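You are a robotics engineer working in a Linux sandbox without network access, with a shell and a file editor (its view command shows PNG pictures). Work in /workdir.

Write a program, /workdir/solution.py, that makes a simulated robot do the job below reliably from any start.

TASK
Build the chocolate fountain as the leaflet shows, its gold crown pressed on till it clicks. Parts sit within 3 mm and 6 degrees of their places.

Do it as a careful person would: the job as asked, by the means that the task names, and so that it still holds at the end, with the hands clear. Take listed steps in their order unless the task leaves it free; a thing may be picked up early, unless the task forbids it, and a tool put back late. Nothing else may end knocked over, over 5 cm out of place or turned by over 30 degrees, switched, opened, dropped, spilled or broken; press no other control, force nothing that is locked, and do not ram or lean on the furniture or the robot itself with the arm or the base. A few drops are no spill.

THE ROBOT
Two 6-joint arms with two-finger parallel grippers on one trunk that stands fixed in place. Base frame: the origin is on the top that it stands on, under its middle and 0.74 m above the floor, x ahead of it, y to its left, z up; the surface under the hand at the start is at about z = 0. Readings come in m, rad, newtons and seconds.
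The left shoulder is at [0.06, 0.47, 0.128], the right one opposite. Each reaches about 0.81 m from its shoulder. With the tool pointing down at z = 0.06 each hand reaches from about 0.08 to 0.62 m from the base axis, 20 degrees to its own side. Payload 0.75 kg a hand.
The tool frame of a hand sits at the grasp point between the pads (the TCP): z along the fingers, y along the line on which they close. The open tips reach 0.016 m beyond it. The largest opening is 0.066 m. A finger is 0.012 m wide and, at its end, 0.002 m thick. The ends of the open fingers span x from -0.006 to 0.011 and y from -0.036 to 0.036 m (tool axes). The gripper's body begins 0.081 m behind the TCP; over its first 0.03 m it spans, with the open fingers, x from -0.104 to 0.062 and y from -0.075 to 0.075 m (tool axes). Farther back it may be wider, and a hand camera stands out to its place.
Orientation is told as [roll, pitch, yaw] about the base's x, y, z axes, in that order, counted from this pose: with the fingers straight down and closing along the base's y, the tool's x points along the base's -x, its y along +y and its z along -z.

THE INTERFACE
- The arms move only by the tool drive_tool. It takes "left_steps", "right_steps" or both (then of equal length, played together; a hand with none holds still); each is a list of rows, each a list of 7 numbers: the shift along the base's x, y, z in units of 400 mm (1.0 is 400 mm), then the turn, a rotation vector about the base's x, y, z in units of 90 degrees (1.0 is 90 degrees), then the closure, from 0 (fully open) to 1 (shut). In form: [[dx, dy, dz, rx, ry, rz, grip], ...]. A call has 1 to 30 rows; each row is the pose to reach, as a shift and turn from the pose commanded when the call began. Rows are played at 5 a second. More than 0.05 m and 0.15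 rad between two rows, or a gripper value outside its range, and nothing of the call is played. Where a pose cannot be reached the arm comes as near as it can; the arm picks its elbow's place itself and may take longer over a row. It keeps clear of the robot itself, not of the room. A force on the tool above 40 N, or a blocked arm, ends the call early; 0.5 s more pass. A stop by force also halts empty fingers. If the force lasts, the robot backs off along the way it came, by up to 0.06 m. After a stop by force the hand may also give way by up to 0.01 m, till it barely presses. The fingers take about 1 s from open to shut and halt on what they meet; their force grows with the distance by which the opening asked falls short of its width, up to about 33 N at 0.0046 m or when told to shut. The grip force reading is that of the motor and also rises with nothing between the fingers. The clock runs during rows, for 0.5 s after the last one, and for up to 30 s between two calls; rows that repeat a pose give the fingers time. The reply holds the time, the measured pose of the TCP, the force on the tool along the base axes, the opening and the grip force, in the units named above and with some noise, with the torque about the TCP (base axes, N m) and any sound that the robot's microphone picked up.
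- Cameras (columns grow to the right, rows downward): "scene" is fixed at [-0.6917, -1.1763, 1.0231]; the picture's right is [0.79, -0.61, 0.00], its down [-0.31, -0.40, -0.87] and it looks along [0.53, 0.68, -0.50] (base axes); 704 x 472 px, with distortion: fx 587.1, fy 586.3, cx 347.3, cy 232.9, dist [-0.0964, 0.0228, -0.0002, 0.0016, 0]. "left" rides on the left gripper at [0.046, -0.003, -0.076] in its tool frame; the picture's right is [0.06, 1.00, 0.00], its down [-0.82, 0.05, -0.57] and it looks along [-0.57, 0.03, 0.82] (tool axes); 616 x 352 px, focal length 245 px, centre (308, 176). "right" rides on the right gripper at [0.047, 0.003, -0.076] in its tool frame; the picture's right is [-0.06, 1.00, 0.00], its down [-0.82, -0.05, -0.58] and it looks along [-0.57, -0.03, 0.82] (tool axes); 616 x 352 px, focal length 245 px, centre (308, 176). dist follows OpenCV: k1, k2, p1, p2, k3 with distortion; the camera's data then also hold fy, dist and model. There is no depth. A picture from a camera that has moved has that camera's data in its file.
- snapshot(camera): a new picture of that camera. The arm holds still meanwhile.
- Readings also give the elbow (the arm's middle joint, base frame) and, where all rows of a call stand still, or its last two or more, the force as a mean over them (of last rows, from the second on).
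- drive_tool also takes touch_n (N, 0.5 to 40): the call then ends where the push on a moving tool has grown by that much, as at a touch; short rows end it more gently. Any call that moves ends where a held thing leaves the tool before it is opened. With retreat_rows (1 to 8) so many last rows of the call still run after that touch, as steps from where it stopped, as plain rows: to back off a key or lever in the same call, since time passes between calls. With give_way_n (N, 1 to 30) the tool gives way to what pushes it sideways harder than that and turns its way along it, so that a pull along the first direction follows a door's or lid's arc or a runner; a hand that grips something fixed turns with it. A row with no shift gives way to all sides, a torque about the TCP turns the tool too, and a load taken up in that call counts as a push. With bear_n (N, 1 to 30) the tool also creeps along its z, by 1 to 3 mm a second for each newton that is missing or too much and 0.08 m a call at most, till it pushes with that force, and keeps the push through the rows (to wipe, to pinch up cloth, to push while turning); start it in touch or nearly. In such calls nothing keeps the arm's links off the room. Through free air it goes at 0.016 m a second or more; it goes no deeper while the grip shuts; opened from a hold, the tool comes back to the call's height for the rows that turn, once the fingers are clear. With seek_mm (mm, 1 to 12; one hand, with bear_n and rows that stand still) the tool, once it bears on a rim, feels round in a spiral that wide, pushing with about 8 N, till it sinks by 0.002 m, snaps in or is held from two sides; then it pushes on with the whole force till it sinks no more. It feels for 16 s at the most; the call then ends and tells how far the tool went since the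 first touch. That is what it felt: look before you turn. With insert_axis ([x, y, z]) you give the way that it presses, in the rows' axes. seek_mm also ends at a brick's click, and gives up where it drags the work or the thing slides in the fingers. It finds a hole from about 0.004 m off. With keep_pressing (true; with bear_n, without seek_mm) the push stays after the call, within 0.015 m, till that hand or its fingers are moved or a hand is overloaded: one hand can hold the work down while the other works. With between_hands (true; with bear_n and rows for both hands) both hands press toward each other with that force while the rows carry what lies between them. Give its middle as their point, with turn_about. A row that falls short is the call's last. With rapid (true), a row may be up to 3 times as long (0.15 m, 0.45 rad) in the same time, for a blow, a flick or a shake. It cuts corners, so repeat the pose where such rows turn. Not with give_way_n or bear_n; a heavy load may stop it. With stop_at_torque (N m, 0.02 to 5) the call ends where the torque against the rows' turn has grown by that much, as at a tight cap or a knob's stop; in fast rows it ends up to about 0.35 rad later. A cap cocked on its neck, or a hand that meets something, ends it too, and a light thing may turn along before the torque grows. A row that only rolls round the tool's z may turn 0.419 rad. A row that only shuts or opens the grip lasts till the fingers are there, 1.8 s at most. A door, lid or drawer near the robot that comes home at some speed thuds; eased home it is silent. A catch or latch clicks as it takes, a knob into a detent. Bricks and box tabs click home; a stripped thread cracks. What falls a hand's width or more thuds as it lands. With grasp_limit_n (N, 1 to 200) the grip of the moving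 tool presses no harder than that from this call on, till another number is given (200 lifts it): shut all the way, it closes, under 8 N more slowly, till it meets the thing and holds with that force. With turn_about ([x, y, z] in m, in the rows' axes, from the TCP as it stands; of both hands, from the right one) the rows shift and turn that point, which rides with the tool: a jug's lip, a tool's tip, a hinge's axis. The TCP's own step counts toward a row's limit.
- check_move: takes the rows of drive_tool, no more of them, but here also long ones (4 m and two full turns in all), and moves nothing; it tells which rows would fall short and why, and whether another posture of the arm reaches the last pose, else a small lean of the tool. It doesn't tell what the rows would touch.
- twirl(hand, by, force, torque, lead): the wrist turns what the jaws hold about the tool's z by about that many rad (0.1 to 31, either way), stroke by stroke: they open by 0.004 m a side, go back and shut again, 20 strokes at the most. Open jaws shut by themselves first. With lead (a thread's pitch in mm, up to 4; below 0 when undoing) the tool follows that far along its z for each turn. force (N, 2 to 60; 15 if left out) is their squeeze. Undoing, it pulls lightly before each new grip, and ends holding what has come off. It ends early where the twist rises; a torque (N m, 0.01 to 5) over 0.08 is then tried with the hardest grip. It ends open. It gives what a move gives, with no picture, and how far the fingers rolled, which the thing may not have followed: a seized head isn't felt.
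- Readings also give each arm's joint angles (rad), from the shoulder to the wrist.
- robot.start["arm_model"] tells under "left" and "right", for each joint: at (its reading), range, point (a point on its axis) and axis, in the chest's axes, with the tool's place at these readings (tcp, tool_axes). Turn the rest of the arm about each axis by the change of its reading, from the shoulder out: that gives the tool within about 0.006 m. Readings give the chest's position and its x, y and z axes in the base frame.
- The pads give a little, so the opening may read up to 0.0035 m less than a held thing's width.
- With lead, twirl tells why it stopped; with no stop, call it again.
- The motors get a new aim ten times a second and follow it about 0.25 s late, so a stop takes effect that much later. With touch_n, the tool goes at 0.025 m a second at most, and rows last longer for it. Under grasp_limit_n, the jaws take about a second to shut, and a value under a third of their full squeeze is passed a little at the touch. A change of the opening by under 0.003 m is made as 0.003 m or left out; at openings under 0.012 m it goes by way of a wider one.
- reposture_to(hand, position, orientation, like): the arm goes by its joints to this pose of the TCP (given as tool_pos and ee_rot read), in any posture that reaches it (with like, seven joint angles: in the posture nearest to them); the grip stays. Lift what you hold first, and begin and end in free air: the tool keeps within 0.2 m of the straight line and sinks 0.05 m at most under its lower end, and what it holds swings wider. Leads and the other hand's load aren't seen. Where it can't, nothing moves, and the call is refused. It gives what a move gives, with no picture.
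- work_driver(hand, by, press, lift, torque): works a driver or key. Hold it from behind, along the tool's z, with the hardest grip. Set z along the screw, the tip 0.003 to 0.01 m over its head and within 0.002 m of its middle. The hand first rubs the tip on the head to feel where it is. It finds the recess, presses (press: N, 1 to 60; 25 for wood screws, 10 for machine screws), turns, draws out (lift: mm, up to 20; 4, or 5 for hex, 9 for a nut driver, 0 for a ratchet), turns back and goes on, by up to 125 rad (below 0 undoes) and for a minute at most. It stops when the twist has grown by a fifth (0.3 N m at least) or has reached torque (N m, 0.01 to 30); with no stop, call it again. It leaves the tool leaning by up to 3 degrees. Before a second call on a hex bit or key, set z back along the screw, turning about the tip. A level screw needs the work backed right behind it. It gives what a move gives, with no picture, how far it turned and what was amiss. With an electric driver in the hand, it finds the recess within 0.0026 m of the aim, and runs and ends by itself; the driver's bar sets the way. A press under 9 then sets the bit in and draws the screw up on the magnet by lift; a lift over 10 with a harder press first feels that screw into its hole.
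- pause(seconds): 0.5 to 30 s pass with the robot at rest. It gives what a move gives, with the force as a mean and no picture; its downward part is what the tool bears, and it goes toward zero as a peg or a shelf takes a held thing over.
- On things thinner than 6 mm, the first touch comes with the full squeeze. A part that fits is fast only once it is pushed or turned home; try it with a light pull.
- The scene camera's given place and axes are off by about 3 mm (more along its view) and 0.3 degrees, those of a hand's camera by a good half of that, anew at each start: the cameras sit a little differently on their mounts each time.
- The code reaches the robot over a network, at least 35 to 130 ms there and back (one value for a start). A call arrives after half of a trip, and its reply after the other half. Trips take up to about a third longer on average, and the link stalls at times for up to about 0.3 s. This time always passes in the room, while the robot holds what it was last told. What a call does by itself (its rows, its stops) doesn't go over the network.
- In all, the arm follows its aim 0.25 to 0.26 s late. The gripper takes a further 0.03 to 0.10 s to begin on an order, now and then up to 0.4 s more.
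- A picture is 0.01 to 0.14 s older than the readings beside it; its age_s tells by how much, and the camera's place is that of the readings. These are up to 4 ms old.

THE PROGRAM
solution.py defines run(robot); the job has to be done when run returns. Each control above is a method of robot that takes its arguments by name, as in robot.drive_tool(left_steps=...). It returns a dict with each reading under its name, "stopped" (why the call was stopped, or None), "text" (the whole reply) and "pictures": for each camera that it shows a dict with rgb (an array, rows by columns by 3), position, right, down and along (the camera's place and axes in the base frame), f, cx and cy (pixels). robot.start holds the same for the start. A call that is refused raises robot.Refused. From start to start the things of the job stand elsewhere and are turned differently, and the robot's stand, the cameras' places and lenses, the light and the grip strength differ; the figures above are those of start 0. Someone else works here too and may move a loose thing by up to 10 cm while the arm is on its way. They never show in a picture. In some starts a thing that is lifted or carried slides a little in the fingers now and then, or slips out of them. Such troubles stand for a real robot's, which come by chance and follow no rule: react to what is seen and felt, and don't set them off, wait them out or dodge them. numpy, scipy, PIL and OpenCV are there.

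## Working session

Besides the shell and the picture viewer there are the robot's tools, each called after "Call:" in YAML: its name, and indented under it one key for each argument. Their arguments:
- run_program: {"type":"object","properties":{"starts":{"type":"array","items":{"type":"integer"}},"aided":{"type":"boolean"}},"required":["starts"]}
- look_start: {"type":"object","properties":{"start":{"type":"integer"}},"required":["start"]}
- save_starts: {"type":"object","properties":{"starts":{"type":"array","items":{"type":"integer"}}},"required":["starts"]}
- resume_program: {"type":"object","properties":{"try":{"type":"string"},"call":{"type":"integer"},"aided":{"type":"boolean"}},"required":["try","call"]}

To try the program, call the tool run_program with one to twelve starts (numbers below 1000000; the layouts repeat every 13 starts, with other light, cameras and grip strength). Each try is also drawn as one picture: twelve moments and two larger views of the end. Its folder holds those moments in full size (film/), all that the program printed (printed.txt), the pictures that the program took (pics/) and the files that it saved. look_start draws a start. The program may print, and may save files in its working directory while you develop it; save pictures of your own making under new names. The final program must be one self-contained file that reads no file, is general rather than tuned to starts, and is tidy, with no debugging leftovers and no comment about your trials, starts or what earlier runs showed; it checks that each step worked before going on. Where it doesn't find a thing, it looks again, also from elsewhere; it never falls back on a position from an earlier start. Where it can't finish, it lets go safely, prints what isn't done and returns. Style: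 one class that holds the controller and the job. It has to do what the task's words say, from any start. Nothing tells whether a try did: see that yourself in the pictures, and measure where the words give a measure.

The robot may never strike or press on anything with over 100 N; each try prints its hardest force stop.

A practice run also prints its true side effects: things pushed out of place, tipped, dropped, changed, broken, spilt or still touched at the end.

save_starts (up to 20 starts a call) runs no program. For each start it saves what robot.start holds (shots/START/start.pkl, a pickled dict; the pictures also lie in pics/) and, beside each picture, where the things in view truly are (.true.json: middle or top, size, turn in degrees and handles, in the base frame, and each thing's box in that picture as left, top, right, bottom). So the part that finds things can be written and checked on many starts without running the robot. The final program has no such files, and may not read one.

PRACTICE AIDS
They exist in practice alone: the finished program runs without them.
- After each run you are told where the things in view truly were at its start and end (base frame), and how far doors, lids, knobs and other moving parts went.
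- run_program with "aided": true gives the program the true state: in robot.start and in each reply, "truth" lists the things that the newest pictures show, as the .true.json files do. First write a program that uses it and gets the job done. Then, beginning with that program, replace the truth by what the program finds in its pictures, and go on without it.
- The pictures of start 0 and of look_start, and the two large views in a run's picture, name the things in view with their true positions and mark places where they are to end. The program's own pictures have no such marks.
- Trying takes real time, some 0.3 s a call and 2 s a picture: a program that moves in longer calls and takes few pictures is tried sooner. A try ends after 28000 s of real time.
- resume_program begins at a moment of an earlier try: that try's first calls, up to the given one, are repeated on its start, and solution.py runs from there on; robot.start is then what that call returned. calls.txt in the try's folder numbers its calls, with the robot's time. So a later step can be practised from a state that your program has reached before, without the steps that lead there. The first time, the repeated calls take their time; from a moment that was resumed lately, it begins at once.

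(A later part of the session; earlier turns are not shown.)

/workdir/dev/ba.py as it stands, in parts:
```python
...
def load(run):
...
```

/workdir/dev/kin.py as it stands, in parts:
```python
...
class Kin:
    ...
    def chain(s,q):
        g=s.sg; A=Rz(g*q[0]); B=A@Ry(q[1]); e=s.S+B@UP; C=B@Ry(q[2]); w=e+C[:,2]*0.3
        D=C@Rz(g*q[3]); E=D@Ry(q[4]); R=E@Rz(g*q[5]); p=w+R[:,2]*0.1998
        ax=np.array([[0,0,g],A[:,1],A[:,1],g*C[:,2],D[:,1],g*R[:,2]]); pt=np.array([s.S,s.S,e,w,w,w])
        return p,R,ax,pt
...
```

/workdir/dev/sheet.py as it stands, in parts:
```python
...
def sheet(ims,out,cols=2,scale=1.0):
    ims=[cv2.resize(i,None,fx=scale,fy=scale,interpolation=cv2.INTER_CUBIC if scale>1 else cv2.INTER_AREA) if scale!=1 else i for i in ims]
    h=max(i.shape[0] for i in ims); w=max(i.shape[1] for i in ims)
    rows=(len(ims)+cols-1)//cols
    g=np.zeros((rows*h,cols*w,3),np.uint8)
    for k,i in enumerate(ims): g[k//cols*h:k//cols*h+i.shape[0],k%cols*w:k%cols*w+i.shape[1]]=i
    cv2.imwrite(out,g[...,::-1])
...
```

View /workdir/start0/pics/000_scene.png

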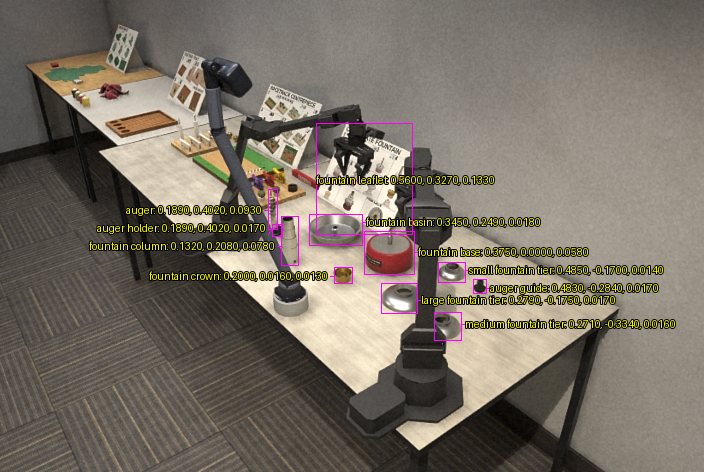

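```bash
cd /workdir; cat dev/ba.py; echo ------; cat tmp/b6.py; echo -----; cat tmp/f1.py; echo ----; cat dev/sheet.py dev/crop.py; cat dev/e5.py; ls runs/007_start10 runs/007_start10/pics | head -80
```

```text
import sys,json; sys.path.insert(0,'/workdir/dev')
from vis import *
from shapes import *
from sheet import sheet
def load(run):
    L=pickle.load(open(f'/workdir/runs/{run}/log.pkl','rb')); M={}
    for h in('left','right'):
        X=[l['pic']['rgb'].max(2) for l in L if l['cam']==h]
        if X: M[h]=cv2.dilate((np.percentile(np.array(X),90,axis=0)<100).astype(np.uint8),np.ones((7,7)))>0
    T={}
    for l in L[::-1]:
        for t in l.get('truth') or []: T[t['name']]=t
    return L,M,T
def place(T,n): return np.array([*T[n]['centre'][:2],T[n]['foot_top_z'][0]])
def shapeba(views,names,iters=(4,3,3,2,2,1.5,1.5,1.5),free=None,sig=1.5):
    keys=[(n,k) for n in (free or names) for k in A[n] if k not in FIX.get(n,())]; a0=np.array([A[n][k] for n,k in keys],float); K=len(keys)
    pri=np.array([1/(0.15 if k in('b','b2') else sig)**2 for n,k in keys])
    for reach in iters:
        Ms={n:Lathe(F[n](A[n])) for n in names}; Md=[Lathe(F[n]({**A[n],k:A[n][k]+0.01})) for n,k in keys]
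        H=np.diag(pri); g=pri*(a0-[A[n][k] for n,k in keys]); sc=[]
        for v,pos in views:
            B=[(Ms[n],pos[n],np.eye(3)) for n in pos]; sc.append(fitcam(v,B,(reach,),sp=0.01,sr=0.05)); Js=[];es=[];ws=[]
            for b,n0 in enumerate(pos):
                P,W,u,n=sample(v,B,b)
                if not len(u): continue
                e,w=v.edges(u,n,reach); Y=(W-v.c)@v.R; G=(np.c_[n,-(n*Y[:,:2]).sum(1)/Y[:,2]]*v.f/Y[:,2:])@v.R.T
                J=np.zeros((len(u),6+K)); J[:,:3]=-G; J[:,3:6]=np.cross(G,W-v.c)
                for i,(nn,k) in enumerate(keys):
                    if nn==n0: J[:,6+i]=(G*(Md[i].xyz(P)[0]+pos[n0]-W)).sum(1)/0.01
                Js.append(J);es.append(e);ws.append(w/(1+(e/(0.3*reach))**2))
            J=np.vstack(Js);e=np.concatenate(es);w=np.concatenate(ws); h=J.T@(J*w[:,None]); gg=J.T@(w*e); h[:6,:6]+=np.diag([1/0.01**2]*3+[1/0.05**2]*3)
            S=np.linalg.solve(h[:6,:6],np.c_[h[:6,6:],gg[:6]]); H+=h[6:,6:]-h[6:,:6]@S[:,:-1]; g+=gg[6:]-h[6:,:6]@S[:,-1]
        x=np.linalg.solve(H,g)
        for (n,k),dx in zip(keys,x): A[n][k]=float(A[n][k]+dx)
    print(np.round(sc,2)); 
    for n in names: print(n,{k:round(v,2) for k,v in A[n].items()})
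    json.dump(A,open('/workdir/dev/shapes.json','w'))
def init(l,M,pos,reach=40):
    v=View(l['pic'],M[l['cam']]); B=[(Lathe(F[n](A[n])),pos[n],np.eye(3)) for n in pos]; best=None; c0,R0_=v.c.copy(),v.R.copy(); ctr=list(pos.values())[0]+[0,0,0.02]
    for s in(0.9,0.95,1,1.05,1.1):
      for roll in (-0.05,0,0.05):
        v.c=ctr+(c0-ctr)*s; v.R=ex(roll*(ctr-c0)/np.linalg.norm(ctr-c0))@R0_
        S=[sample(v,B,k) for k in range(len(B))]; u=np.vstack([x[2] for x in S]); n=np.vstack([x[3] for x in S]); sh,sc=coarse(v,u,n,reach,1.2)
        if best is None or sc>best[0]: best=(sc,v.c,v.R,u.mean(0),sh)
    sc,v.c,v.R,u,sh=best; turn_to(v,u,u+sh); fitcam(v,B,(4,3,3),sp=0.005,sr=0.03); return v
def show(views,out,sc=3,box=160,cols=4):
    sheet([draw(v,[(Lathe(F[n](A[n])),pos[n],np.eye(3)) for n in pos],sc,box=box) for v,pos in views],out,cols)
def init2(l,M,pos,reach=50,n=40,keep=5):
    v=View(l['pic'],M[l['cam']]); B=[(Lathe(F[n](A[n])),pos[n],np.eye(3)) for n in pos]; c0,R0_=v.c.copy(),v.R.copy(); ctr=list(pos.values())[0]+[0,0,0.02]
    rng=np.random.default_rng(0); C=[]
    for i in range(n):
        Q=ex(rng.normal(0,0.04,3)); v.c=ctr+Q@(c0-ctr)*(1+rng.normal(0,0.05)); v.R=Q@R0_
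        S=[sample(v,B,k,5) for k in range(len(B))]; u=np.vstack([x[2] for x in S]); nn=np.vstack([x[3] for x in S]); sh,sc=coarse(v,u,nn,reach,1.2)
        turn_to(v,u.mean(0),u.mean(0)+sh); C.append((sc,v.c,v.R))
    C.sort(key=lambda x:-x[0]); out=[]
    for sc,v.c,v.R in C[:keep]:
        sc=fitcam(v,B,(4,3,2,1.5),sp=0.01,sr=0.05); out.append((sc,v.c,v.R))
    sc,v.c,v.R=max(out,key=lambda x:x[0]); return v
------
import sys; sys.path.insert(0,'dev')
from kin import *
np.set_printoptions(precision=2)
D=pickle.load(open('tmp/truecams.pkl','rb'))
def sk(v): return np.array([[0,-v[2],v[1]],[v[2],0,-v[0]],[-v[1],v[0],0]])
def feats(k,q):
    p,R,ax,pt=k.chain(q); J=k.jac(q)
    coms=[(1,(pt[1]+pt[2])/2,0.8),(2,(pt[2]+pt[3])/2,0.8),(5,p-0.11*R[:,2],0.9)]
    tau=np.array([sum(np.cross(c-pt[j],[0,0,-9.81*m])@ax[j] for jj,c,m in coms if jj>=j) for j in range(6)])
    return dict(off=J,sag=(J*tau)[:,[1,2,3,4]],toolp=np.vstack([R,0*R]),toolr=np.vstack([0*R,R]),basep=np.vstack([np.eye(3),0*R]),baser=np.vstack([-sk(p-k.S),np.eye(3)])[:,:2],
       gain=J*q, links=np.vstack([np.c_[pt[2]-pt[1],pt[3]-pt[2]],np.zeros((3,2))]), sin=np.c_[J*np.sin(q),J*np.cos(q)],
       axes=np.hstack([np.vstack([-sk(p-pt[j]),np.eye(3)])@np.c_[ax[j+1 if j!=1 else 2],np.cross(ax[j],ax[j+1]) if j!=1 else (pt[2]-pt[1])/.3][:,1:] for j in range(5)]))
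for run in D:
  for h in('left','right'):
    k=Kin(h); E=[];Fs=[];Hs=[]
    for d in [d for d in D[run] if d['l']['cam']==h and d['side']>60]:
        l=d['l']; pic=l['pic']; Rc=Rot.from_matrix(np.array([pic['right'],pic['down'],pic['along']]).T).as_matrix(); Q=d['R']@Rc.T
        p=np.array(l['last'][h+'_tool_pos']); pt=d['c']+Q@(p-pic['position'])
        E.append(np.r_[pt-p,rv(Q)]); Fs.append(feats(k,l['q'][h]))
    E=np.array(E); w=np.r_[1,1,1,.2,.2,.2]; print(run,h,len(E))
    for use in (['off','toolp','toolr'],['off','toolp','toolr','sag'],['off','toolp','toolr','sag','basep','baser'],['off','toolp','toolr','sag','basep','baser','links','axes'],['off','toolp','toolr','sag','basep','baser','gain']):
        X=np.array([np.hstack([f[u] for u in use]) for f in Fs]); Xw=(X*w[:,None]).reshape(-1,X.shape[2]); y=(E*w).ravel()
        x=np.linalg.solve(Xw.T@Xw+np.eye(X.shape[2])*(0.0002/0.03)**2,Xw.T@y); r=E-X@x
        print('  ',len(x),use[-1],'rms mm',r[:,:3].std(0)*1e3,'deg',np.degrees(r[:,3:].std(0)))
        if use[-1]=='baser':
            i=0
            for u in use: n=Fs[0][u].shape[1]; print('       ',u,x[i:i+n]*1e3,end=''); i+=n
            print()
    if h=='right':
        use=['off','toolp','toolr','sag','basep','baser']; X=np.array([np.hstack([f[u] for u in use]) for f in Fs]); W=np.ones(len(E))
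        for it in range(10):
            Xw=(X*w[:,None]*W[:,None,None]).reshape(-1,X.shape[2]); y=(E*w*W[:,None]).ravel(); x=np.linalg.solve(Xw.T@Xw+np.eye(X.shape[2])*(0.0002/0.03)**2,Xw.T@y); r=E-X@x
            W=1/np.sqrt(1+(np.linalg.norm(r*w,axis=1)/0.0007)**2)
        dd=[d for d in D[run] if d['l']['cam']==h and d['side']>60]
        for i in range(len(E)):
            if W[i]<0.68: print(i,'%.2f'%dd[i]['sc'],dd[i]['l']['q'][h],r[i,:3]*1e3,np.degrees(r[i,3:]),'dq',np.degrees(np.linalg.solve(Fs[i]['off'],r[i])))
        print('med',np.median(np.abs(r[:,:3]),0)*1e3, x*1e3)
-----
import sys,glob; sys.path.insert(0,'dev')
from ba import *
from scipy.optimize import minimize
L=pickle.load(open(glob.glob('runs/011*/log.pkl')[0],'rb'))
Rm=ex([-.470,-.497,1.575])@ex([0,0,0]); cm=np.array([46.0,2.4,-76.3])+[1.6,1.9,-2.1]
def hit(u,y):
    d=Rm@np.r_[(np.array(u)-[307.5,175.5])/245.1,1]; return cm+d*(y-cm[1])/d[1]
np.set_printoptions(precision=1)
for u in ((221,128),(226,151),(157,351)): print(hit(u,-33))
for u in ((388,118),(385,142),(469,350)): print(hit(u,33))
Ms=[]
for l in L[:4]:
    m=(cv2.GaussianBlur(l['pic']['rgb'].max(2),(0,0),1)<120).astype(np.uint8); n,lab=cv2.connectedComponents(m); out=np.zeros_like(m)
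    for i in set(lab[-1,:])-{0}:
        if (lab==i).sum()>3000: cv2.fillConvexPoly(out,cv2.convexHull(np.argwhere(lab==i)[:,::-1].astype(np.int32)),1) if 0 else out.__setitem__(lab==i,1)
    cs,_=cv2.findContours(out,cv2.RETR_EXTERNAL,cv2.CHAIN_APPROX_NONE); cv2.drawContours(out,cs,-1,1,-1); Ms.append((l['last']['right_finger_gap']*500,out,l['pic']['rgb']))
def hulls(a):
    tip=np.array([[a[0],0,a[1]],[a[2],0,a[1]],[a[0],2,a[1]],[a[2],2,a[1]],[a[3],0,-50],[a[3],a[4],-50],[a[5],0,-50],[a[5],a[4],-50]])
    knee=np.array([[x,y,z] for x,z in((a[5],-50),(a[6],a[7]),(a[8],-66),(a[3],-50),(a[3],-66),(a[9],-81),(-a[9],-81)) for y in(0,a[10])])
    return tip,knee
def rend(a,g):
    m=np.zeros((352,616),np.uint8)
    for s in(1,-1):
        for Hh in hulls(a):
            X=Hh+[0,g,0]; X[:,1]*=s; Y=(X-cm)@Rm; u=Y[:,:2]/np.maximum(Y[:,2:],3)*245.1+[307.5,175.5]
            cv2.fillConvexPoly(m,cv2.convexHull((u*8).astype(np.int32)),1,8,3)
    return m
f=lambda a:sum((rend(a,g)!=m).sum() for g,m,_ in Ms)
a=np.array([5,16,-3,-26,18,30,32,-58,28,20,24.])
for i in range(4): r=minimize(f,a,method='Nelder-Mead',options=dict(initial_simplex=np.vstack([a,a+2*np.eye(len(a))]),maxfev=800)); a=r.x; print(r.fun,a)
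ims=[]
for g,m,im in Ms[::2]+Ms[3:]:
    im=im.copy(); cs,_=cv2.findContours(rend(a,g),cv2.RETR_LIST,cv2.CHAIN_APPROX_NONE); cv2.drawContours(im,cs,-1,(0,255,0),1); ims.append(im)
# spindle: rectify on the plane of its top
L,M,T=load('011_start7'); M['right']=np.load('tmp/mask_006_start7_right.npy'); l=L[10]; pos={'fountain base':place(T,'fountain base')}
v=init2(l,M,pos); g=np.arange(-175,176)*0.00006
for z in (0.115,0.113):
    X=np.dstack(np.broadcast_arrays(0.375-g[:,None],-g[None,:],z)); u=v.proj(X).astype(np.float32); ims.append(cv2.remap(v.rgb,u[...,0],u[...,1],cv2.INTER_CUBIC))
    for r in (4,5,8): cv2.circle(ims[-1],(175,175),int(r/0.06),(0,255,0),1)
sheet(ims,'tmp/s.png',3)
----
import sys,pickle,numpy as np,cv2
def sheet(ims,out,cols=2,scale=1.0):
    ims=[cv2.resize(i,None,fx=scale,fy=scale,interpolation=cv2.INTER_CUBIC if scale>1 else cv2.INTER_AREA) if scale!=1 else i for i in ims]
    h=max(i.shape[0] for i in ims); w=max(i.shape[1] for i in ims)
    rows=(len(ims)+cols-1)//cols
    g=np.zeros((rows*h,cols*w,3),np.uint8)
    for k,i in enumerate(ims): g[k//cols*h:k//cols*h+i.shape[0],k%cols*w:k%cols*w+i.shape[1]]=i
    cv2.imwrite(out,g[...,::-1])
if __name__=='__main__':
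    L=pickle.load(open(sys.argv[1]+'/log.pkl','rb'))
    idx=eval(sys.argv[2]) if len(sys.argv)>2 else range(len(L))
    cols=int(sys.argv[3]) if len(sys.argv)>3 else 2
    sc=float(sys.argv[4]) if len(sys.argv)>4 else 1
    ims=[]
    for i in idx:
        im=L[i]['pic']['rgb'].copy()
        if L[i]['cam']!='scene': im=im[::-1,::-1].copy()
        cv2.putText(im,f"{i} {L[i]['tag']}",(3,12),0,0.4,(0,255,0),1)
        ims.append(im)
    sheet(ims,'/workdir/tmp/s.png',cols,sc)
import sys,pickle,numpy as np,cv2
sys.path.insert(0,'/workdir/dev')
from sheet import sheet
L=pickle.load(open(sys.argv[1]+'/log.pkl','rb'))
items=eval(sys.argv[2]); half=int(sys.argv[3]); sc=float(sys.argv[4]); cols=int(sys.argv[5])
ims=[]
for i,x,y in items:
    im=L[i]['pic']['rgb']
    if L[i]['cam']!='scene': im=im[::-1,::-1]
    im=cv2.copyMakeBorder(np.ascontiguousarray(im),half,half,half,half,0)
    ims.append(im[y:y+2*half,x:x+2*half])
sheet(ims,'/workdir/tmp/s.png',cols,sc)
def run(robot):
    d=Dev(robot); rng=np.random.default_rng(2)
    park={'left':[0.25,0.35,0.33],'right':[0.25,-0.35,0.33]}
    for h in d.k: sync(d,h,park[h],att(0,0.3)); print(d.last['text'][-300:]); print(d.qc[h]-d.q(h))
    for h in d.k:
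        k=d.k[h]
        for name in (('fountain basin','auger','fountain column') if h=='left' else ('large fountain tier','medium fountain tier','small fountain tier','auger guide','fountain crown','fountain base')):
            t=d.T[name]; B=np.array(t['centre']); y0=np.arctan2(B[1]-k.S[1],B[0]-k.S[0]); sz=max(t['size'])
            for tilt in (-0.3,0.0,0.3,0.55,0.8,1.0):
                dist=max(0.115,sz*1.1) if sz<0.14 else sz*1.15
                done=False
                for tr in range(400):
                    tall=name in('auger','fountain column')
                    p,R=d.campose(B,dist+tr*0.0003,y0+rng.uniform(-1.3,1.3),tilt,off=0.2 if tall else 0.33)
                    q=k.ik(p,R,d.qc[h],0.1)
                    if q is None or q[2]<0.5 or abs(q[3])>1.5 or q[4]<0.35 or clearance(d,h,q)<0.016: continue
                    if safe(d,h,q,hold=2) is None: continue
                    d.snap(h,name); done=True; break
                if not done: print('none',name,tilt)
        safe(d,h,k.ik(np.array(park[h]),att(0,0.3),d.qc[h]))
    d.save()
runs/007_start10:
calls.txt
film
film.png
log.pkl
pics
printed.txt
rec.pkl
solution.py

runs/007_start10/pics:
000_left.json
000_left.png
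000_right.json
000_right.png
000_scene.json
000_scene.png
007_left.json
007_left.png
009_left.json
009_left.png
012_left.json
012_left.png
014_left.json
014_left.png
016_left.json
016_left.png
019_left.json
019_left.png
022_left.json
022_left.png
024_left.json
024_left.png
027_left.json
027_left.png
029_left.json
029_left.png
033_left.json
033_left.png
035_left.json
035_left.png
038_left.json
038_left.png
040_left.json
040_left.png
043_left.json
043_left.png
045_left.json
045_left.png
047_left.json
047_left.png
050_left.json
050_left.png
054_right.json
054_right.png
056_right.json
056_right.png
059_right.json
059_right.png
061_right.json
061_right.png
063_right.json
063_right.png
066_right.json
066_right.png
069_right.json
069_right.png
071_right.json
071_right.png
074_right.json
074_right.png
076_right.json
076_right.png
078_right.json
078_right.png
080_right.json
080_right.png
083_right.json
083_right.png
086_right.json
```

```bash
cd /workdir; python3 - <<'E'
import json,glob,pickle
for s in range(13):
    d=pickle.load(open(f'shots/{s}/start.pkl','rb'))
    T={}
    for f in glob.glob(f'shots/{s}/**/*.true.json',recursive=True):
        j=json.load(open(f))
        for t in (j if isinstance(j,list) else j.get('things',j)):
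            T[t['name']]=t
    print(s,' '.join(f"{n.replace('fountain','').replace(' ','')[:6]}({t['centre'][0]:.2f},{t['centre'][1]:.2f})" for n,t in sorted(T.items())))
print(d.keys()); print(T['auger']); print(d['pictures']['scene'].keys()); print(d['text'])
E
```

```text
0 auger(0.19,0.40) augerg(0.48,-0.28) augerh(0.19,0.40) base(0.38,0.00) basin(0.34,0.25) column(0.13,0.21) crown(0.20,0.02) leafle(0.56,0.33) larget(0.28,-0.17) medium(0.27,-0.33) smallt(0.48,-0.17)
1 auger(0.22,0.39) augerg(0.47,-0.48) augerh(0.22,0.39) base(0.38,0.00) basin(0.22,0.22) column(0.41,0.45) crown(0.48,-0.31) leafle(0.62,0.16) larget(0.23,-0.21) medium(0.31,-0.42) smallt(0.45,-0.16)
2 auger(0.17,0.28) augerg(0.62,-0.16) augerh(0.17,0.28) base(0.38,-0.10) basin(0.17,0.08) column(0.36,0.35) crown(0.15,-0.14) leafle(0.56,0.22) larget(0.25,-0.38) medium(0.49,-0.55) smallt(0.45,-0.33)
3 auger(0.12,0.26) augerg(0.52,-0.28) augerh(0.12,0.26) base(0.28,0.00) basin(0.29,0.22) column(0.38,0.51) crown(0.48,-0.40) leafle(0.53,0.24) larget(0.23,-0.19) medium(0.22,-0.38) smallt(0.39,-0.18)
4 auger(0.29,0.44) augerg(0.27,-0.48) augerh(0.29,0.44) base(0.33,0.05) basin(0.22,0.26) column(0.38,0.28) crown(0.31,-0.16) leafle(0.56,0.25) larget(0.15,-0.06) medium(0.14,-0.23) smallt(0.51,-0.08)
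5 auger(0.33,0.36) augerg(0.57,-0.12) augerh(0.33,0.36) base(0.38,-0.05) basin(0.39,0.18) column(0.19,0.11) crown(0.44,-0.21) leafle(0.63,0.17) larget(0.27,-0.23) medium(0.22,-0.47) smallt(0.48,-0.40)
6 auger(0.20,0.29) augerg(0.24,-0.33) augerh(0.20,0.29) base(0.38,-0.10) basin(0.17,0.10) column(0.38,0.34) crown(0.50,-0.39) leafle(0.59,0.06) larget(0.10,-0.18) medium(0.41,-0.54) smallt(0.45,-0.27)
7 auger(0.24,0.40) augerg(0.57,-0.36) augerh(0.24,0.40) base(0.38,0.00) basin(0.31,0.20) column(0.39,0.40) crown(0.44,-0.20) leafle(0.61,0.11) larget(0.29,-0.18) medium(0.11,-0.27) smallt(0.55,-0.23)
8 auger(0.34,0.49) augerg(0.35,-0.12) augerh(0.34,0.49) base(0.33,0.05) basin(0.24,0.29) column(0.41,0.32) crown(0.53,-0.28) leafle(0.58,0.23) medium(0.29,-0.39) smallt(0.51,-0.10)
9 auger(0.31,0.47) augerg(0.49,-0.29) augerh(0.31,0.47) base(0.38,0.05) basin(0.36,0.27) column(0.46,0.47) crown(0.53,-0.01) leafle(0.62,0.27) larget(0.34,-0.17) medium(0.28,-0.38) smallt(0.55,-0.16)
10 auger(0.26,0.41) augerg(0.32,-0.50) augerh(0.26,0.41) base(0.38,0.00) basin(0.36,0.20) column(0.39,0.39) crown(0.54,-0.38) leafle(0.63,0.22) larget(0.18,-0.12) medium(0.22,-0.32) smallt(0.40,-0.21)
11 auger(0.21,0.39) augerg(0.13,-0.22) augerh(0.21,0.39) base(0.38,0.00) basin(0.35,0.21) column(0.42,0.37) crown(0.53,-0.10) leafle(0.62,0.23) larget(0.37,-0.24) medium(0.40,-0.46) smallt(0.57,-0.23)
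12 auger(0.30,0.48) augerg(0.17,-0.38) augerh(0.30,0.48) base(0.33,0.05) basin(0.21,0.28) column(0.40,0.37) crown(0.32,-0.29) leafle(0.56,0.27) larget(0.26,-0.14) medium(0.55,-0.40) smallt(0.43,-0.15)
dict_keys(['stopped', 'text', 'time_s', 'left_tool_pos', 'left_ee_rot', 'left_ft_force', 'left_moment', 'left_finger_gap', 'left_finger_force', 'left_joint angles', 'left_elbow', 'right_tool_pos', 'right_ee_rot', 'right_ft_force', 'right_moment', 'right_finger_gap', 'right_finger_force', 'right_joint angles', 'right_elbow', 'chest position', 'chest axes', 'pictures', 'arm_model'])
{'name': 'auger', 'centre': [0.301, 0.483, 0.093], 'size': [0.027, 0.027, 0.145], 'yaw': -95.0, 'tilt': 0, 'foot_top_z': [0.02, 0.165]}
dict_keys(['position', 'right', 'down', 'along', 'f', 'cx', 'cy', 'fy', 'dist', 'model', 'age_s', 'rgb'])
time_s: 0.0
left_tool_pos: [0.3349, 0.1161, 0.2416]
left_ee_rot: [0.007, 0.009, -0.002]
left_ft_force: [0.5, 0.0, 0.9]
left_moment: [0.04, -0.03, -0.01]
left_finger_gap: 0.066
left_finger_force: 0.1
left_joint angles: [0.909, 0.333, 0.0, 1.072, 0.003, 1.747, 0.908]
left_elbow: [0.1551, 0.3481, 0.392]
right_tool_pos: [0.3152, -0.1617, 0.242]
right_ee_rot: [-0.011, 0.005, 0.002]
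right_ft_force: [-0.6, 0.1, 0.2]
right_moment: [-0.03, -0.01, -0.01]
right_finger_gap: 0.066
right_finger_force: 0.0
right_joint angles: [0.88, 0.15, 0.0, 1.333, -0.002, 1.669, 0.878]
right_elbow: [0.126, -0.3901, 0.4161]
chest position: [0.0001, -0.0001, 0.1281]
chest axes: [[1.0, 0.0, 0.0], [0.0, 1.0, 0.0], [0.0, 0.0, 1.0]]
```

```bash
cd /workdir; python3 - <<'E'
import pickle
L=pickle.load(open('runs/007_start10/log.pkl','rb'))
print([(i,l['tag'][:12]) for i,l in enumerate(L)])
E
python3 dev/sheet.py runs/007_start10 "[1,4,7,10,14,19,26,31,36,38,44,49]" 3 0.85
```

```text
[(0, 'fountain bas'), (1, 'fountain bas'), (2, 'fountain bas'), (3, 'fountain bas'), (4, 'fountain bas'), (5, 'fountain bas'), (6, 'auger'), (7, 'auger'), (8, 'auger'), (9, 'auger'), (10, 'auger'), (11, 'auger'), (12, 'fountain col'), (13, 'fountain col'), (14, 'fountain col'), (15, 'fountain col'), (16, 'fountain col'), (17, 'fountain col'), (18, 'large founta'), (19, 'large founta'), (20, 'large founta'), (21, 'large founta'), (22, 'large founta'), (23, 'large founta'), (24, 'medium fount'), (25, 'medium fount'), (26, 'medium fount'), (27, 'medium fount'), (28, 'medium fount'), (29, 'medium fount'), (30, 'small founta'), (31, 'small founta'), (32, 'small founta'), (33, 'small founta'), (34, 'small founta'), (35, 'small founta'), (36, 'auger guide'), (37, 'auger guide'), (38, 'auger guide'), (39, 'auger guide'), (40, 'auger guide'), (41, 'auger guide'), (42, 'fountain cro'), (43, 'fountain cro'), (44, 'fountain cro'), (45, 'fountain cro'), (46, 'fountain cro')]Traceback (most recent call last):
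  File "/workdir/dev/sheet.py", line 16, in <module>
    im=L[i]['pic']['rgb'].copy()
       ~^^^
IndexError: list index out of range
```

View /workdir/tmp/s.png

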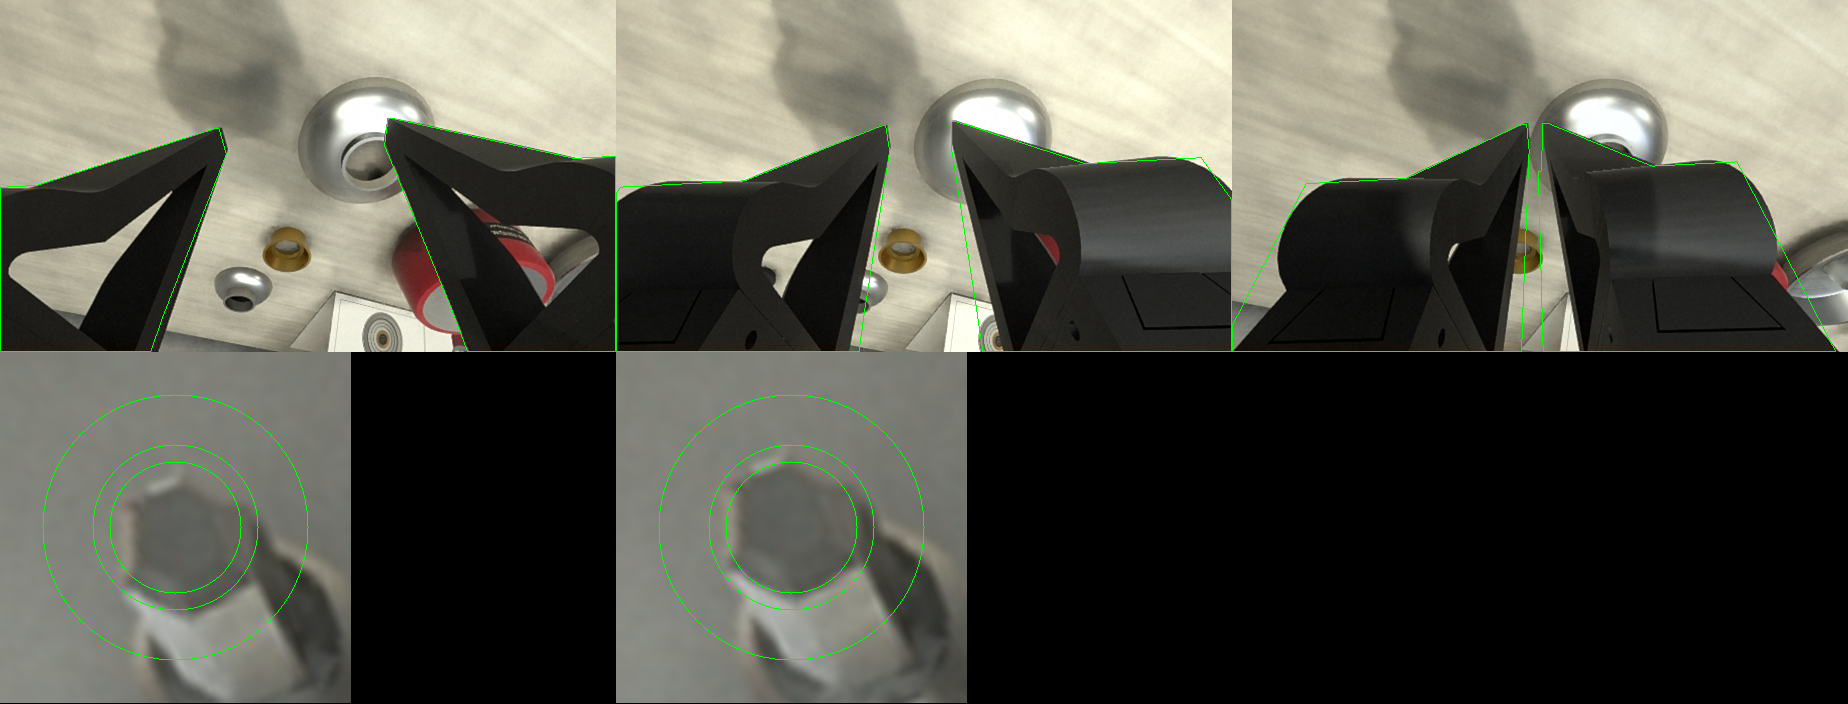

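```bash
cd /workdir; python3 dev/sheet.py runs/007_start10 "[1,4,7,10,14,16,19,22,31,38,40,44]" 3 0.85
```

```text
(no output)
```

View /workdir/tmp/s.png

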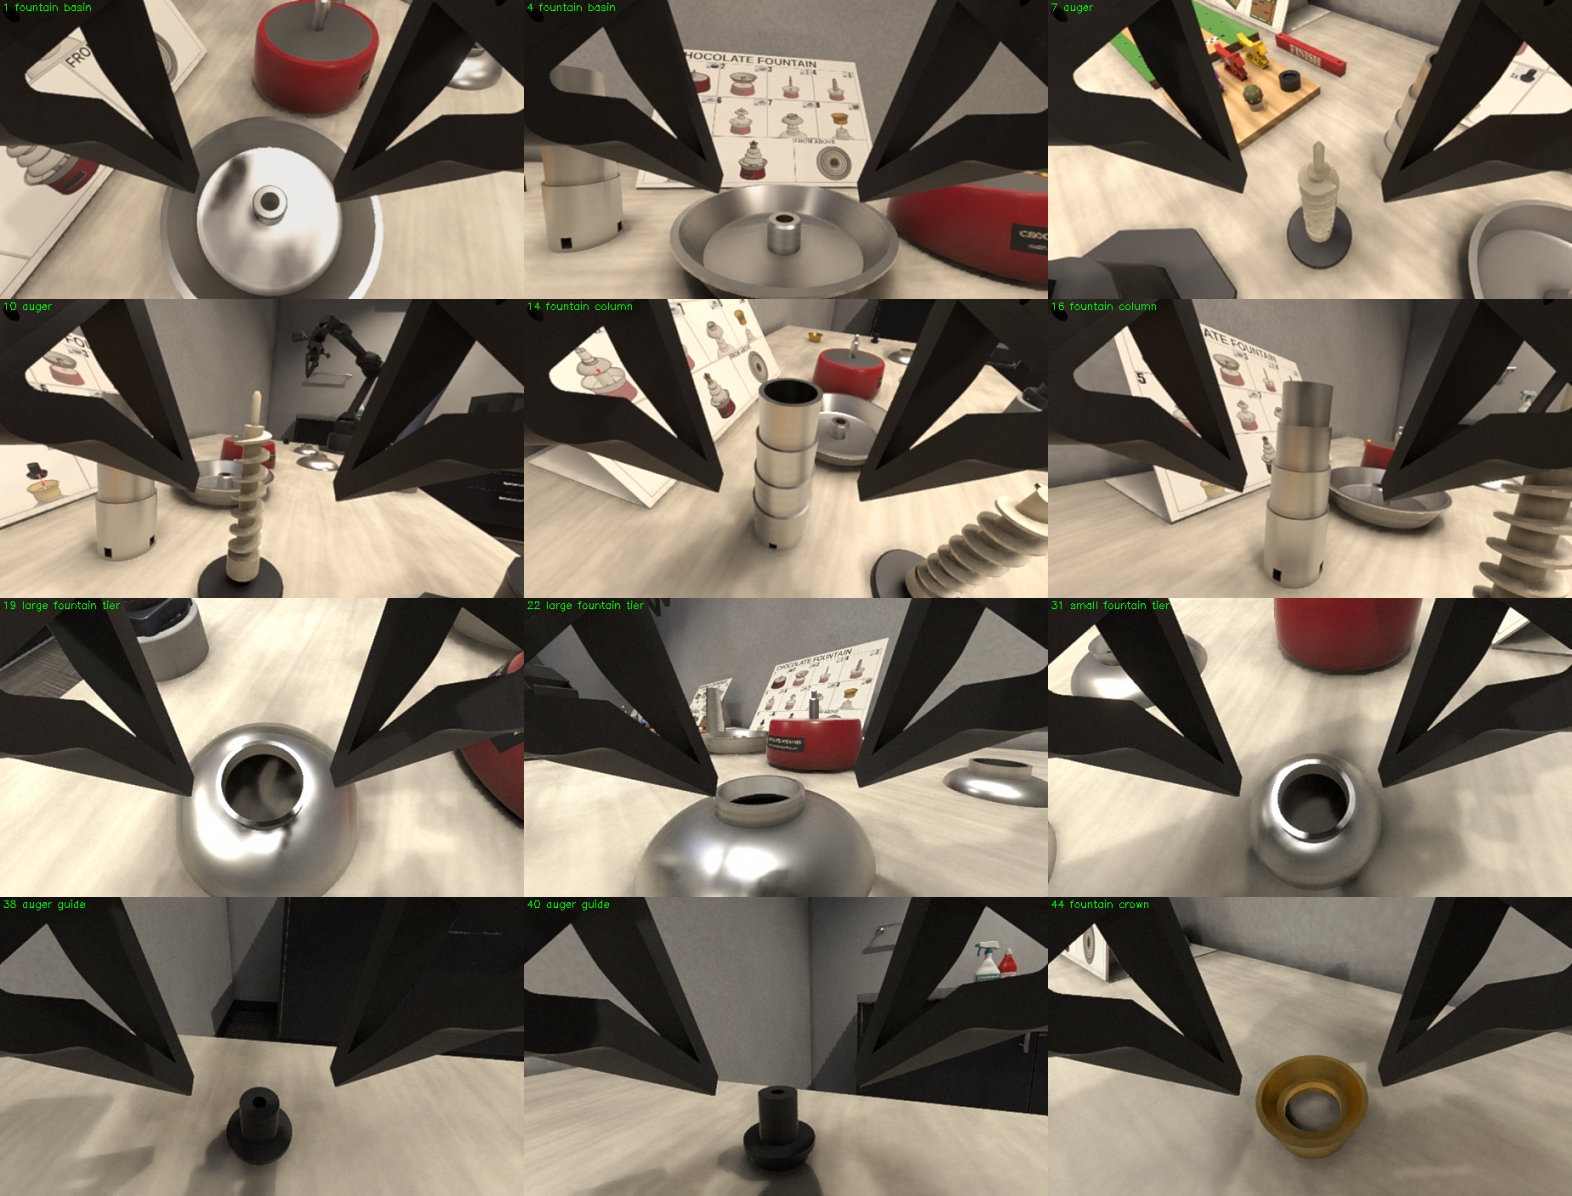

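```bash
cd /workdir; cat dev/e6.py; python3 - <<'E'
import sys,glob; sys.path.insert(0,'dev')
from kin import *
np.set_printoptions(precision=1)
def tau(k,q):
    p,R,ax,pt=k.chain(q)
    coms=[(1,(pt[1]+pt[2])/2,0.8),(2,(pt[2]+pt[3])/2,0.8),(5,p-0.11*R[:,2],0.9)]
    return np.array([sum(np.cross(c-pt[j],[0,0,-9.81*m])@ax[j] for jj,c,m in coms if jj>=j) for j in range(6)])
for f in sorted(glob.glob('runs/*/rec.pkl')):
    rec=pickle.load(open(f,'rb'))
    for h in('left','right'):
        k=Kin(h); R=[r for r in rec if r['h']==h]
        if len(R)<20: continue
        out=[]
        for j in range(6):
            X=[];y=[]
            for r in R:
                P=np.vstack([r['qcb'],r['path']])[:,j]; d=np.diff(P); d=d[np.abs(d)>1e-6]
                if not len(d): continue
                s=np.sign(d[-1]); run=0
                for x in d[::-1]:
                    if np.sign(x)!=s: break
                    run+=abs(x)
                if run<0.08: continue
                t=tau(k,r['q'])[j]; X.append([1,s,t,s*abs(t)]); y.append((r['qc'][j]-r['q'][j])*1e3)
            X=np.array(X);y=np.array(y)
            if len(y)<6: continue
            c=np.linalg.solve(X.T@X+np.diag([0,0,.01,.01])+1e-6*np.eye(4),X.T@y); out.append(f"j{j} {c} sd {np.std(y-X@c):.1f} n{len(y)}")
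        print(f,h); print('   '+'\n   '.join(out))
E
```

```text
def run(robot):
    d=Dev(robot); rng=np.random.default_rng(2); h='right'; k=d.k[h]; out={}
    np.set_printoptions(formatter={'float':'{:6.1f}'.format})
    d.go('left',[0.25,0.35,0.33],att(0,0.3))
    sync(d,h,[0.375,0,0.25],att(0.98,0.95)); q0=d.qc[h].copy(); p0,Ra=k.fk(q0); Z=Rz(0.98)
    def rec(tag):
        p,R=d.pose(h); pc,Rc=k.fk(d.qc[h])
        print('#',tag,'cmd',(pc-p0)@Z*1e3,rv(Rc@Ra.T)@Z*1e3,'p',(p-p0)@Z*1e3,'w',rv(R@Ra.T)@Z*1e3,'e',(d.qc[h]-np.delete(d.last[h+'_joint angles'],2))*1e3)
    for a in range(1,13): d.go(h,p0,Rz(a*0.002)@Ra); rec('yaw ')
    q1=d.qc[h]
    for a in range(1,13): d.play(h,[q1+a*0.0004]); rec('fine')
    q1=d.qc[h]
    for a in range(1,9): d.play(h,[q1+a*0.005]); rec('swp ')Traceback (most recent call last):
  File "<stdin>", line 11, in <module>
TypeError: tuple indices must be integers or slices, not str
```

```bash
cd /workdir; cat > tmp/db.py <<'E'
import sys,glob; sys.path.insert(0,'dev')
from kin import *
np.set_printoptions(precision=1)
def tau(k,q):
    p,R,ax,pt=k.chain(q)
    coms=[(1,(pt[1]+pt[2])/2,0.8),(2,(pt[2]+pt[3])/2,0.8),(5,p-0.11*R[:,2],0.9)]
    return np.array([sum(np.cross(c-pt[j],[0,0,-9.81*m])@ax[j] for jj,c,m in coms if jj>=j) for j in range(6)])
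for f in sorted(glob.glob('runs/*/rec.pkl')):
    rec=pickle.load(open(f,'rb'))
    if not len(rec) or not isinstance(rec[0],dict): continue
    for h in('left','right'):
        k=Kin(h); R=[r for r in rec if r['h']==h]
        if len(R)<20: continue
        out=[]
        for j in range(6):
            X=[];y=[]
            for r in R:
                P=np.vstack([r['qcb'],r['path']])[:,j]; d=np.diff(P); d=d[np.abs(d)>1e-6]
                if not len(d): continue
                s=np.sign(d[-1]); run=0
                for x in d[::-1]:
                    if np.sign(x)!=s: break
                    run+=abs(x)
                if run<0.08: continue
                t=tau(k,r['q'])[j]; X.append([1,s,t,s*abs(t)]); y.append((r['qc'][j]-r['q'][j])*1e3)
            X=np.array(X);y=np.array(y)
            if len(y)<6: continue
            c=np.linalg.solve(X.T@X+np.diag([0,0,.01,.01])+1e-6*np.eye(4),X.T@y); out.append(f"j{j} {c} sd {np.std(y-X@c):.1f} n{len(y)}")
        print(f,h); print('   '+'\n   '.join(out))
E
python3 tmp/db.py; grep -h '^#' runs/008*/printed.txt | cut -c1-190 | head -70
```

```text
runs/006_start7/rec.pkl left
   j0 [ 6.4 -0.8  0.   0. ] sd 3.9 n20
   j1 [10.5 16.5 -2.7  0.1] sd 9.5 n23
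   j2 [197.   97.2 -48.7 -22.9] sd 14.0 n23
   j3 [-16.9  -1.   49.1  44.4] sd 6.9 n24
   j4 [-11.9   1.    8.7  14. ] sd 15.8 n25
   j5 [12.5  3.2  0.  -0. ] sd 10.6 n26
runs/006_start7/rec.pkl right
   j0 [4.7 1.  0.  0. ] sd 4.0 n20
   j1 [ 3.2 10.6 -1.5  1.5] sd 7.3 n24
   j2 [ 29.3 209.1  -9.4 -49.7] sd 12.8 n24
   j3 [-13.9  -1.   79.2  67.9] sd 8.0 n20
   j4 [  4.4  12.9 -37.4 -33.5] sd 12.9 n21
   j5 [ 7.9  3.8  0.  -0. ] sd 9.3 n26
runs/006_start8/rec.pkl left
   j0 [ 5.6 -0.8  0.   0. ] sd 3.5 n20
   j1 [ 8.3 15.5 -2.7  0.4] sd 6.1 n24
   j2 [ 26.9  90.8  -5.9 -20.9] sd 9.2 n23
   j3 [-13.1   0.4  43.2  33.8] sd 5.3 n23
   j4 [ -6.3   5.3 -17.   -6.9] sd 10.2 n25
   j5 [11.4  4.  -0.  -0. ] sd 7.1 n25
runs/006_start8/rec.pkl right
   j0 [5.8 1.2 0.  0. ] sd 5.6 n17
   j1 [12.2 18.  -3.1 -0.5] sd 7.8 n25
   j2 [168.9 116.7 -40.5 -28.8] sd 12.1 n24
   j3 [-18.5   1.5  40.1  20.9] sd 8.4 n20
   j4 [-12.   -7.3 -19.5  23.3] sd 15.7 n23
   j5 [13.6  3.  -0.   0. ] sd 9.8 n25
runs/007_start10/rec.pkl left
   j0 [1.  1.9 0.  0. ] sd 3.5 n17
   j1 [ 0.5  7.8 -3.7  1.4] sd 3.4 n19
   j2 [ 16.6 -13.1  -6.4   7. ] sd 8.2 n15
   j3 [ 0.3  4.5 -7.6 -1.5] sd 3.8 n17
   j4 [-3.6  1.2 -8.2 11.4] sd 4.3 n17
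   j5 [-0.6  0.6 -0.   0. ] sd 5.6 n18
runs/007_start10/rec.pkl right
   j0 [0.5 2.  0.  0. ] sd 4.7 n25
   j1 [ 2.7 11.  -3.6  1.5] sd 3.8 n30
   j2 [-9.1 -1.9  0.6  3.3] sd 4.3 n25
   j3 [  0.2   1.2 -13.8   2.7] sd 2.5 n28
   j4 [ 0.6  2.8 -0.3  2.3] sd 3.5 n25
   j5 [ 0.   2.5  0.  -0. ] sd 5.7 n30
```

```bash
cd /workdir; for r in 005_start0 008_start7 009_start7 010_start7; do echo $r; wc -l runs/$r/printed.txt; done; grep -h '#' runs/010*/printed.txt | cut -c1-170 | head -34; tail -22 runs/009*/solution.py | cut -c1-200
```

```text
005_start0
63 runs/005_start0/printed.txt
008_start7
1 runs/008_start7/printed.txt
009_start7
55 runs/009_start7/printed.txt
010_start7
32 runs/010_start7/printed.txt
# yaw  cmd [  -0.0    0.0   -0.0] [   0.0    0.0    2.0] p [  -0.5   -1.8   -3.8] w [   0.0   11.0   -5.0] e [   2.7   -3.8   -3.0    6.3   -4.7   -7.2]
# yaw  cmd [   0.0    0.0    0.0] [   0.0   -0.0    4.0] p [  -0.6   -0.8   -3.8] w [  -1.2   11.0    2.4] e [   1.9   -3.8   -3.0    4.4   -4.6   -2.4]
# yaw  cmd [   0.0    0.0    0.0] [  -0.0    0.0    6.0] p [  -0.6   -0.7   -4.0] w [  -1.2   11.0    1.4] e [   1.1   -3.7   -4.0    9.6   -4.6   -8.7]
# yaw  cmd [  -0.0   -0.0   -0.0] [  -0.0    0.0    8.0] p [  -0.6   -0.7   -4.2] w [  -1.2   11.0    2.4] e [   0.3   -3.7   -4.0   14.7   -4.6  -14.9]
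# yaw  cmd [  -0.0   -0.0   -0.0] [  -0.0    0.0   10.0] p [  -0.9   -0.8   -4.8] w [  -1.2   13.0    2.4] e [  -0.5   -3.7   -4.0   17.9   -4.5  -21.2]
# yaw  cmd [   0.0    0.0   -0.0] [  -0.0    0.0   12.0] p [  -0.9   -0.8   -5.0] w [  -1.2   13.0    2.4] e [  -1.4   -3.7   -4.0   23.0   -4.4  -27.4]
# yaw  cmd [   0.0    0.0    0.0] [  -0.0    0.0   14.0] p [  -0.9    0.5   -6.0] w [  -2.5   16.0    9.8] e [  -2.2   -5.7   -4.1   16.1   -6.3  -16.6]
# yaw  cmd [   0.0    0.0    0.0] [  -0.0    0.0   16.0] p [  -0.9    0.5   -6.1] w [  -2.5   16.0    9.8] e [  -3.0   -5.7   -4.1   21.3   -8.2  -22.9]
# yaw  cmd [   0.0    0.0   -0.0] [  -0.0    0.0   18.0] p [  -0.5    1.6   -5.5] w [   2.8   13.0   21.0] e [  -2.8   -5.6   -4.1   -3.6   -3.1    2.9]
# yaw  cmd [  -0.0   -0.0   -0.0] [  -0.0    0.0   20.0] p [  -0.5    1.6   -5.8] w [   2.8   13.0   21.0] e [  -3.6   -5.6   -4.2   -0.5   -2.9   -3.3]
# yaw  cmd [  -0.0    0.0   -0.0] [  -0.0    0.0   22.0] p [  -0.6    1.4   -6.3] w [   2.8   13.0   19.0] e [  -4.4   -5.6   -4.2    4.7   -2.8   -9.6]
# yaw  cmd [  -0.0    0.0   -0.0] [  -0.0    0.0   24.0] p [  -0.6    1.4   -6.5] w [   2.8   14.0   18.0] e [  -5.2   -6.5   -6.3    9.8   -2.6  -15.8]
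# fine cmd [  -0.1    0.3   -0.5] [   0.7    1.2   24.1] p [  -0.6    1.4   -6.7] w [   2.8   14.0   18.0] e [  -4.8   -6.1   -5.9   10.2   -2.2  -15.4]
# fine cmd [  -0.1    0.5   -0.9] [   1.5    2.4   24.3] p [  -0.5    1.2   -6.8] w [   2.8   13.0   21.0] e [  -4.4   -5.7   -5.5   12.6    0.2  -15.0]
# fine cmd [  -0.2    0.8   -1.4] [   2.2    3.6   24.4] p [  -0.9    1.0   -7.4] w [  -0.2   16.0   20.0] e [  -4.0   -5.3   -5.1   15.0   -2.4  -14.6]
# fine cmd [  -0.3    1.1   -1.9] [   3.0    4.8   24.5] p [  -0.9    0.7   -7.6] w [  -0.2   18.0   18.0] e [  -3.6   -4.9   -4.7   18.4   -2.0  -18.2]
# fine cmd [  -0.3    1.3   -2.4] [   3.7    6.0   24.6] p [  -0.9    0.8   -7.8] w [  -0.2   18.0   20.0] e [  -3.2   -4.5   -4.3   18.8   -1.6  -17.8]
# fine cmd [  -0.4    1.6   -2.8] [   4.5    7.2   24.8] p [  -0.6    1.1   -8.1] w [  -0.2   18.0   20.0] e [  -2.8   -4.1   -5.9   19.2   -1.2  -17.4]
# fine cmd [  -0.5    1.9   -3.3] [   5.2    8.4   24.9] p [  -0.9    3.1   -8.2] w [   5.7   18.1   30.1] e [  -2.4   -3.7   -5.5   -6.4   -0.8    8.0]
# fine cmd [  -0.5    2.1   -3.8] [   6.0    9.6   25.0] p [  -0.9    3.1   -8.4] w [   6.3   18.1   28.9] e [  -2.0   -3.3   -5.1   -6.0   -0.4    8.4]
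# fine cmd [  -0.6    2.4   -4.2] [   6.7   10.8   25.1] p [  -0.9    2.9   -8.8] w [   6.3   20.1   28.9] e [  -1.6   -4.9   -4.7   -3.6    0.0    6.8]
# fine cmd [  -0.7    2.7   -4.7] [   7.5   12.0   25.2] p [  -0.9    3.0   -9.1] w [   6.3   20.1   28.9] e [  -1.2   -4.5   -6.3   -3.2    0.4    7.2]
# fine cmd [  -0.7    2.9   -5.2] [   8.2   13.2   25.4] p [  -1.5    3.2  -10.9] w [   5.7   23.1   28.1] e [  -0.8   -4.1   -8.9   -2.8    1.8    7.6]
# fine cmd [  -0.8    3.2   -5.7] [   8.9   14.4   25.5] p [  -1.3    3.1  -11.0] w [   5.1   22.1   29.3] e [  -0.4   -3.7  -10.5   -0.4    4.2    8.0]
# swp  cmd [  -1.7    6.5  -11.5] [  18.1   29.4   26.9] p [  -2.0    5.9  -15.7] w [  14.8   37.1   28.1] e [   1.6   -3.7   -5.5    2.6    1.2    2.0]
# swp  cmd [  -2.7    9.9  -17.4] [  27.2   44.4   28.3] p [  -2.3    9.2  -18.9] w [  22.9   43.9   25.4] e [  -0.4   -2.7   -2.5    7.6    4.2   -3.0]
# swp  cmd [  -3.8   13.2  -23.2] [  36.2   59.6   29.6] p [  -4.0   12.0  -26.0] w [  31.3   59.8   25.6] e [  -0.4   -0.7   -7.5   12.6    7.2   -9.0]
# swp  cmd [  -5.0   16.5  -28.9] [  45.0   74.8   30.8] p [  -5.2   15.7  -30.3] w [  42.5   71.4   26.9] e [  -1.4    0.3   -7.5    8.6    9.2   -7.0]
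# swp  cmd [  -6.2   19.9  -34.7] [  53.7   90.0   31.9] p [  -6.2   18.9  -36.4] w [  50.8   87.1   31.0] e [   0.6    0.3   -7.5    3.6   10.2    1.0]
# swp  cmd [  -7.5   23.2  -40.4] [  62.3  105.3   32.9] p [  -7.6   22.7  -43.1] w [  59.2  109.7   30.1] e [  -1.4   -3.7   -2.5    8.6    1.2   -8.0]
# swp  cmd [  -9.0   26.5  -46.1] [  70.7  120.6   33.9] p [  -8.1   25.5  -48.0] w [  65.8  119.4   31.8] e [  -0.4   -3.7   -1.5   13.6    6.2   -8.0]
# swp  cmd [ -10.5   29.8  -51.7] [  79.1  136.0   34.7] p [  -9.5   28.5  -53.8] w [  72.4  136.0   30.5] e [  -0.4   -3.7    0.5   14.6    4.2  -10.0]
    for z in(0.15,0.22,0.3,0.36):
        a,b=lift(q0,z),lift(q,z)
        if ok(q0,a) and ok(a,b) and ok(b,q): return d.play(h,[a,b,q],**kw)
    return None
def sync(d,h,p,R):
    q=d.k[h].ik(np.array(p),R,d.qc[h]); d.play(h,[q])
    d.last=d.robot.reposture_to(hand=h,position=[float(x) for x in p],orientation=[float(x) for x in Rot.from_matrix(R@R0).as_euler('xyz')],like=[float(x) for x in np.insert(q,2,0)])
    d.qc[h]=q
def run(robot):
    d=Dev(robot); rng=np.random.default_rng(2); h='right'; k=d.k[h]; out={}
    np.set_printoptions(formatter={'float':'{:6.1f}'.format})
    d.go('left',[0.25,0.35,0.33],att(0,0.3))
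    sync(d,h,[0.375,0,0.25],att(0.98,0.95)); q0=d.qc[h].copy(); p0,Ra=k.fk(q0); Z=Rz(0.98)
    def rec(tag):
        p,R=d.pose(h); pc,Rc=k.fk(d.qc[h])
        print(tag,'cmd',(pc-p0)@Z*1e3,'p',(p-p0)@Z*1e3,'w',rv(R@Ra.T)@Z*1e3,'q',np.delete(d.last[h+'_joint angles'],2)*1e3)
    for a in range(4): d.play(h,[q0]); rec('zero')
    for a in range(1,13): d.go(h,p0+Z[:,1]*a*0.0003,Ra); rec('lat ')
    for a in range(3): d.play(h,[d.qc[h]],hold=4); rec('zero')
    for a in range(1,9): d.go(h,p0+Z[:,1]*0.0036+Z[:,0]*a*0.0005,Ra,hold=3); rec('rad ')
    for a in range(1,9): d.go(h,p0+Z[:,1]*0.0036+Z[:,0]*0.004-[0,0,0.004*a],Ra); rec('down')
    print(d.last['text'])
```

```bash
cd /workdir; python3 - <<'E'
import sys,pickle; sys.path.insert(0,'dev')
from sheet import sheet
ims=[]
for s in (1,2,3,5,6,9,11,12):
    d=pickle.load(open(f'shots/{s}/start.pkl','rb')); ims.append(d['pictures']['scene']['rgb'])
sheet(ims,'tmp/s.png',4,0.7)
E
cat runs/007_start10/calls.txt | head -12 | cut -c1-200; ls -la --time-style=full-iso runs/006_start7/solution.py runs/006_start7/film.png runs/006_start8/solution.py runs/006_start8/film.png
```

```text
1 2.3 s drive_tool
2 3.1 s reposture_to
3 4.7 s drive_tool
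4 5.4 s reposture_to
5 8.6 s drive_tool
6 8.7 s snapshot
7 10.3 s drive_tool
8 10.3 s snapshot
9 13.5 s drive_tool
10 13.6 s snapshot
11 15.6 s drive_tool
12 15.6 s snapshot
-rw-r--r-- 1 agent agent 1600382 1970-01-01 00:00:00.000000000 +0000 runs/006_start7/film.png
-rw-r--r-- 1 agent agent    6305 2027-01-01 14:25:56.636197733 +0000 runs/006_start7/solution.py
-rw-r--r-- 1 agent agent 1463030 1970-01-01 00:00:00.000000000 +0000 runs/006_start8/film.png
-rw-r--r-- 1 agent agent    6305 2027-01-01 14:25:58.614536628 +0000 runs/006_start8/solution.py
```

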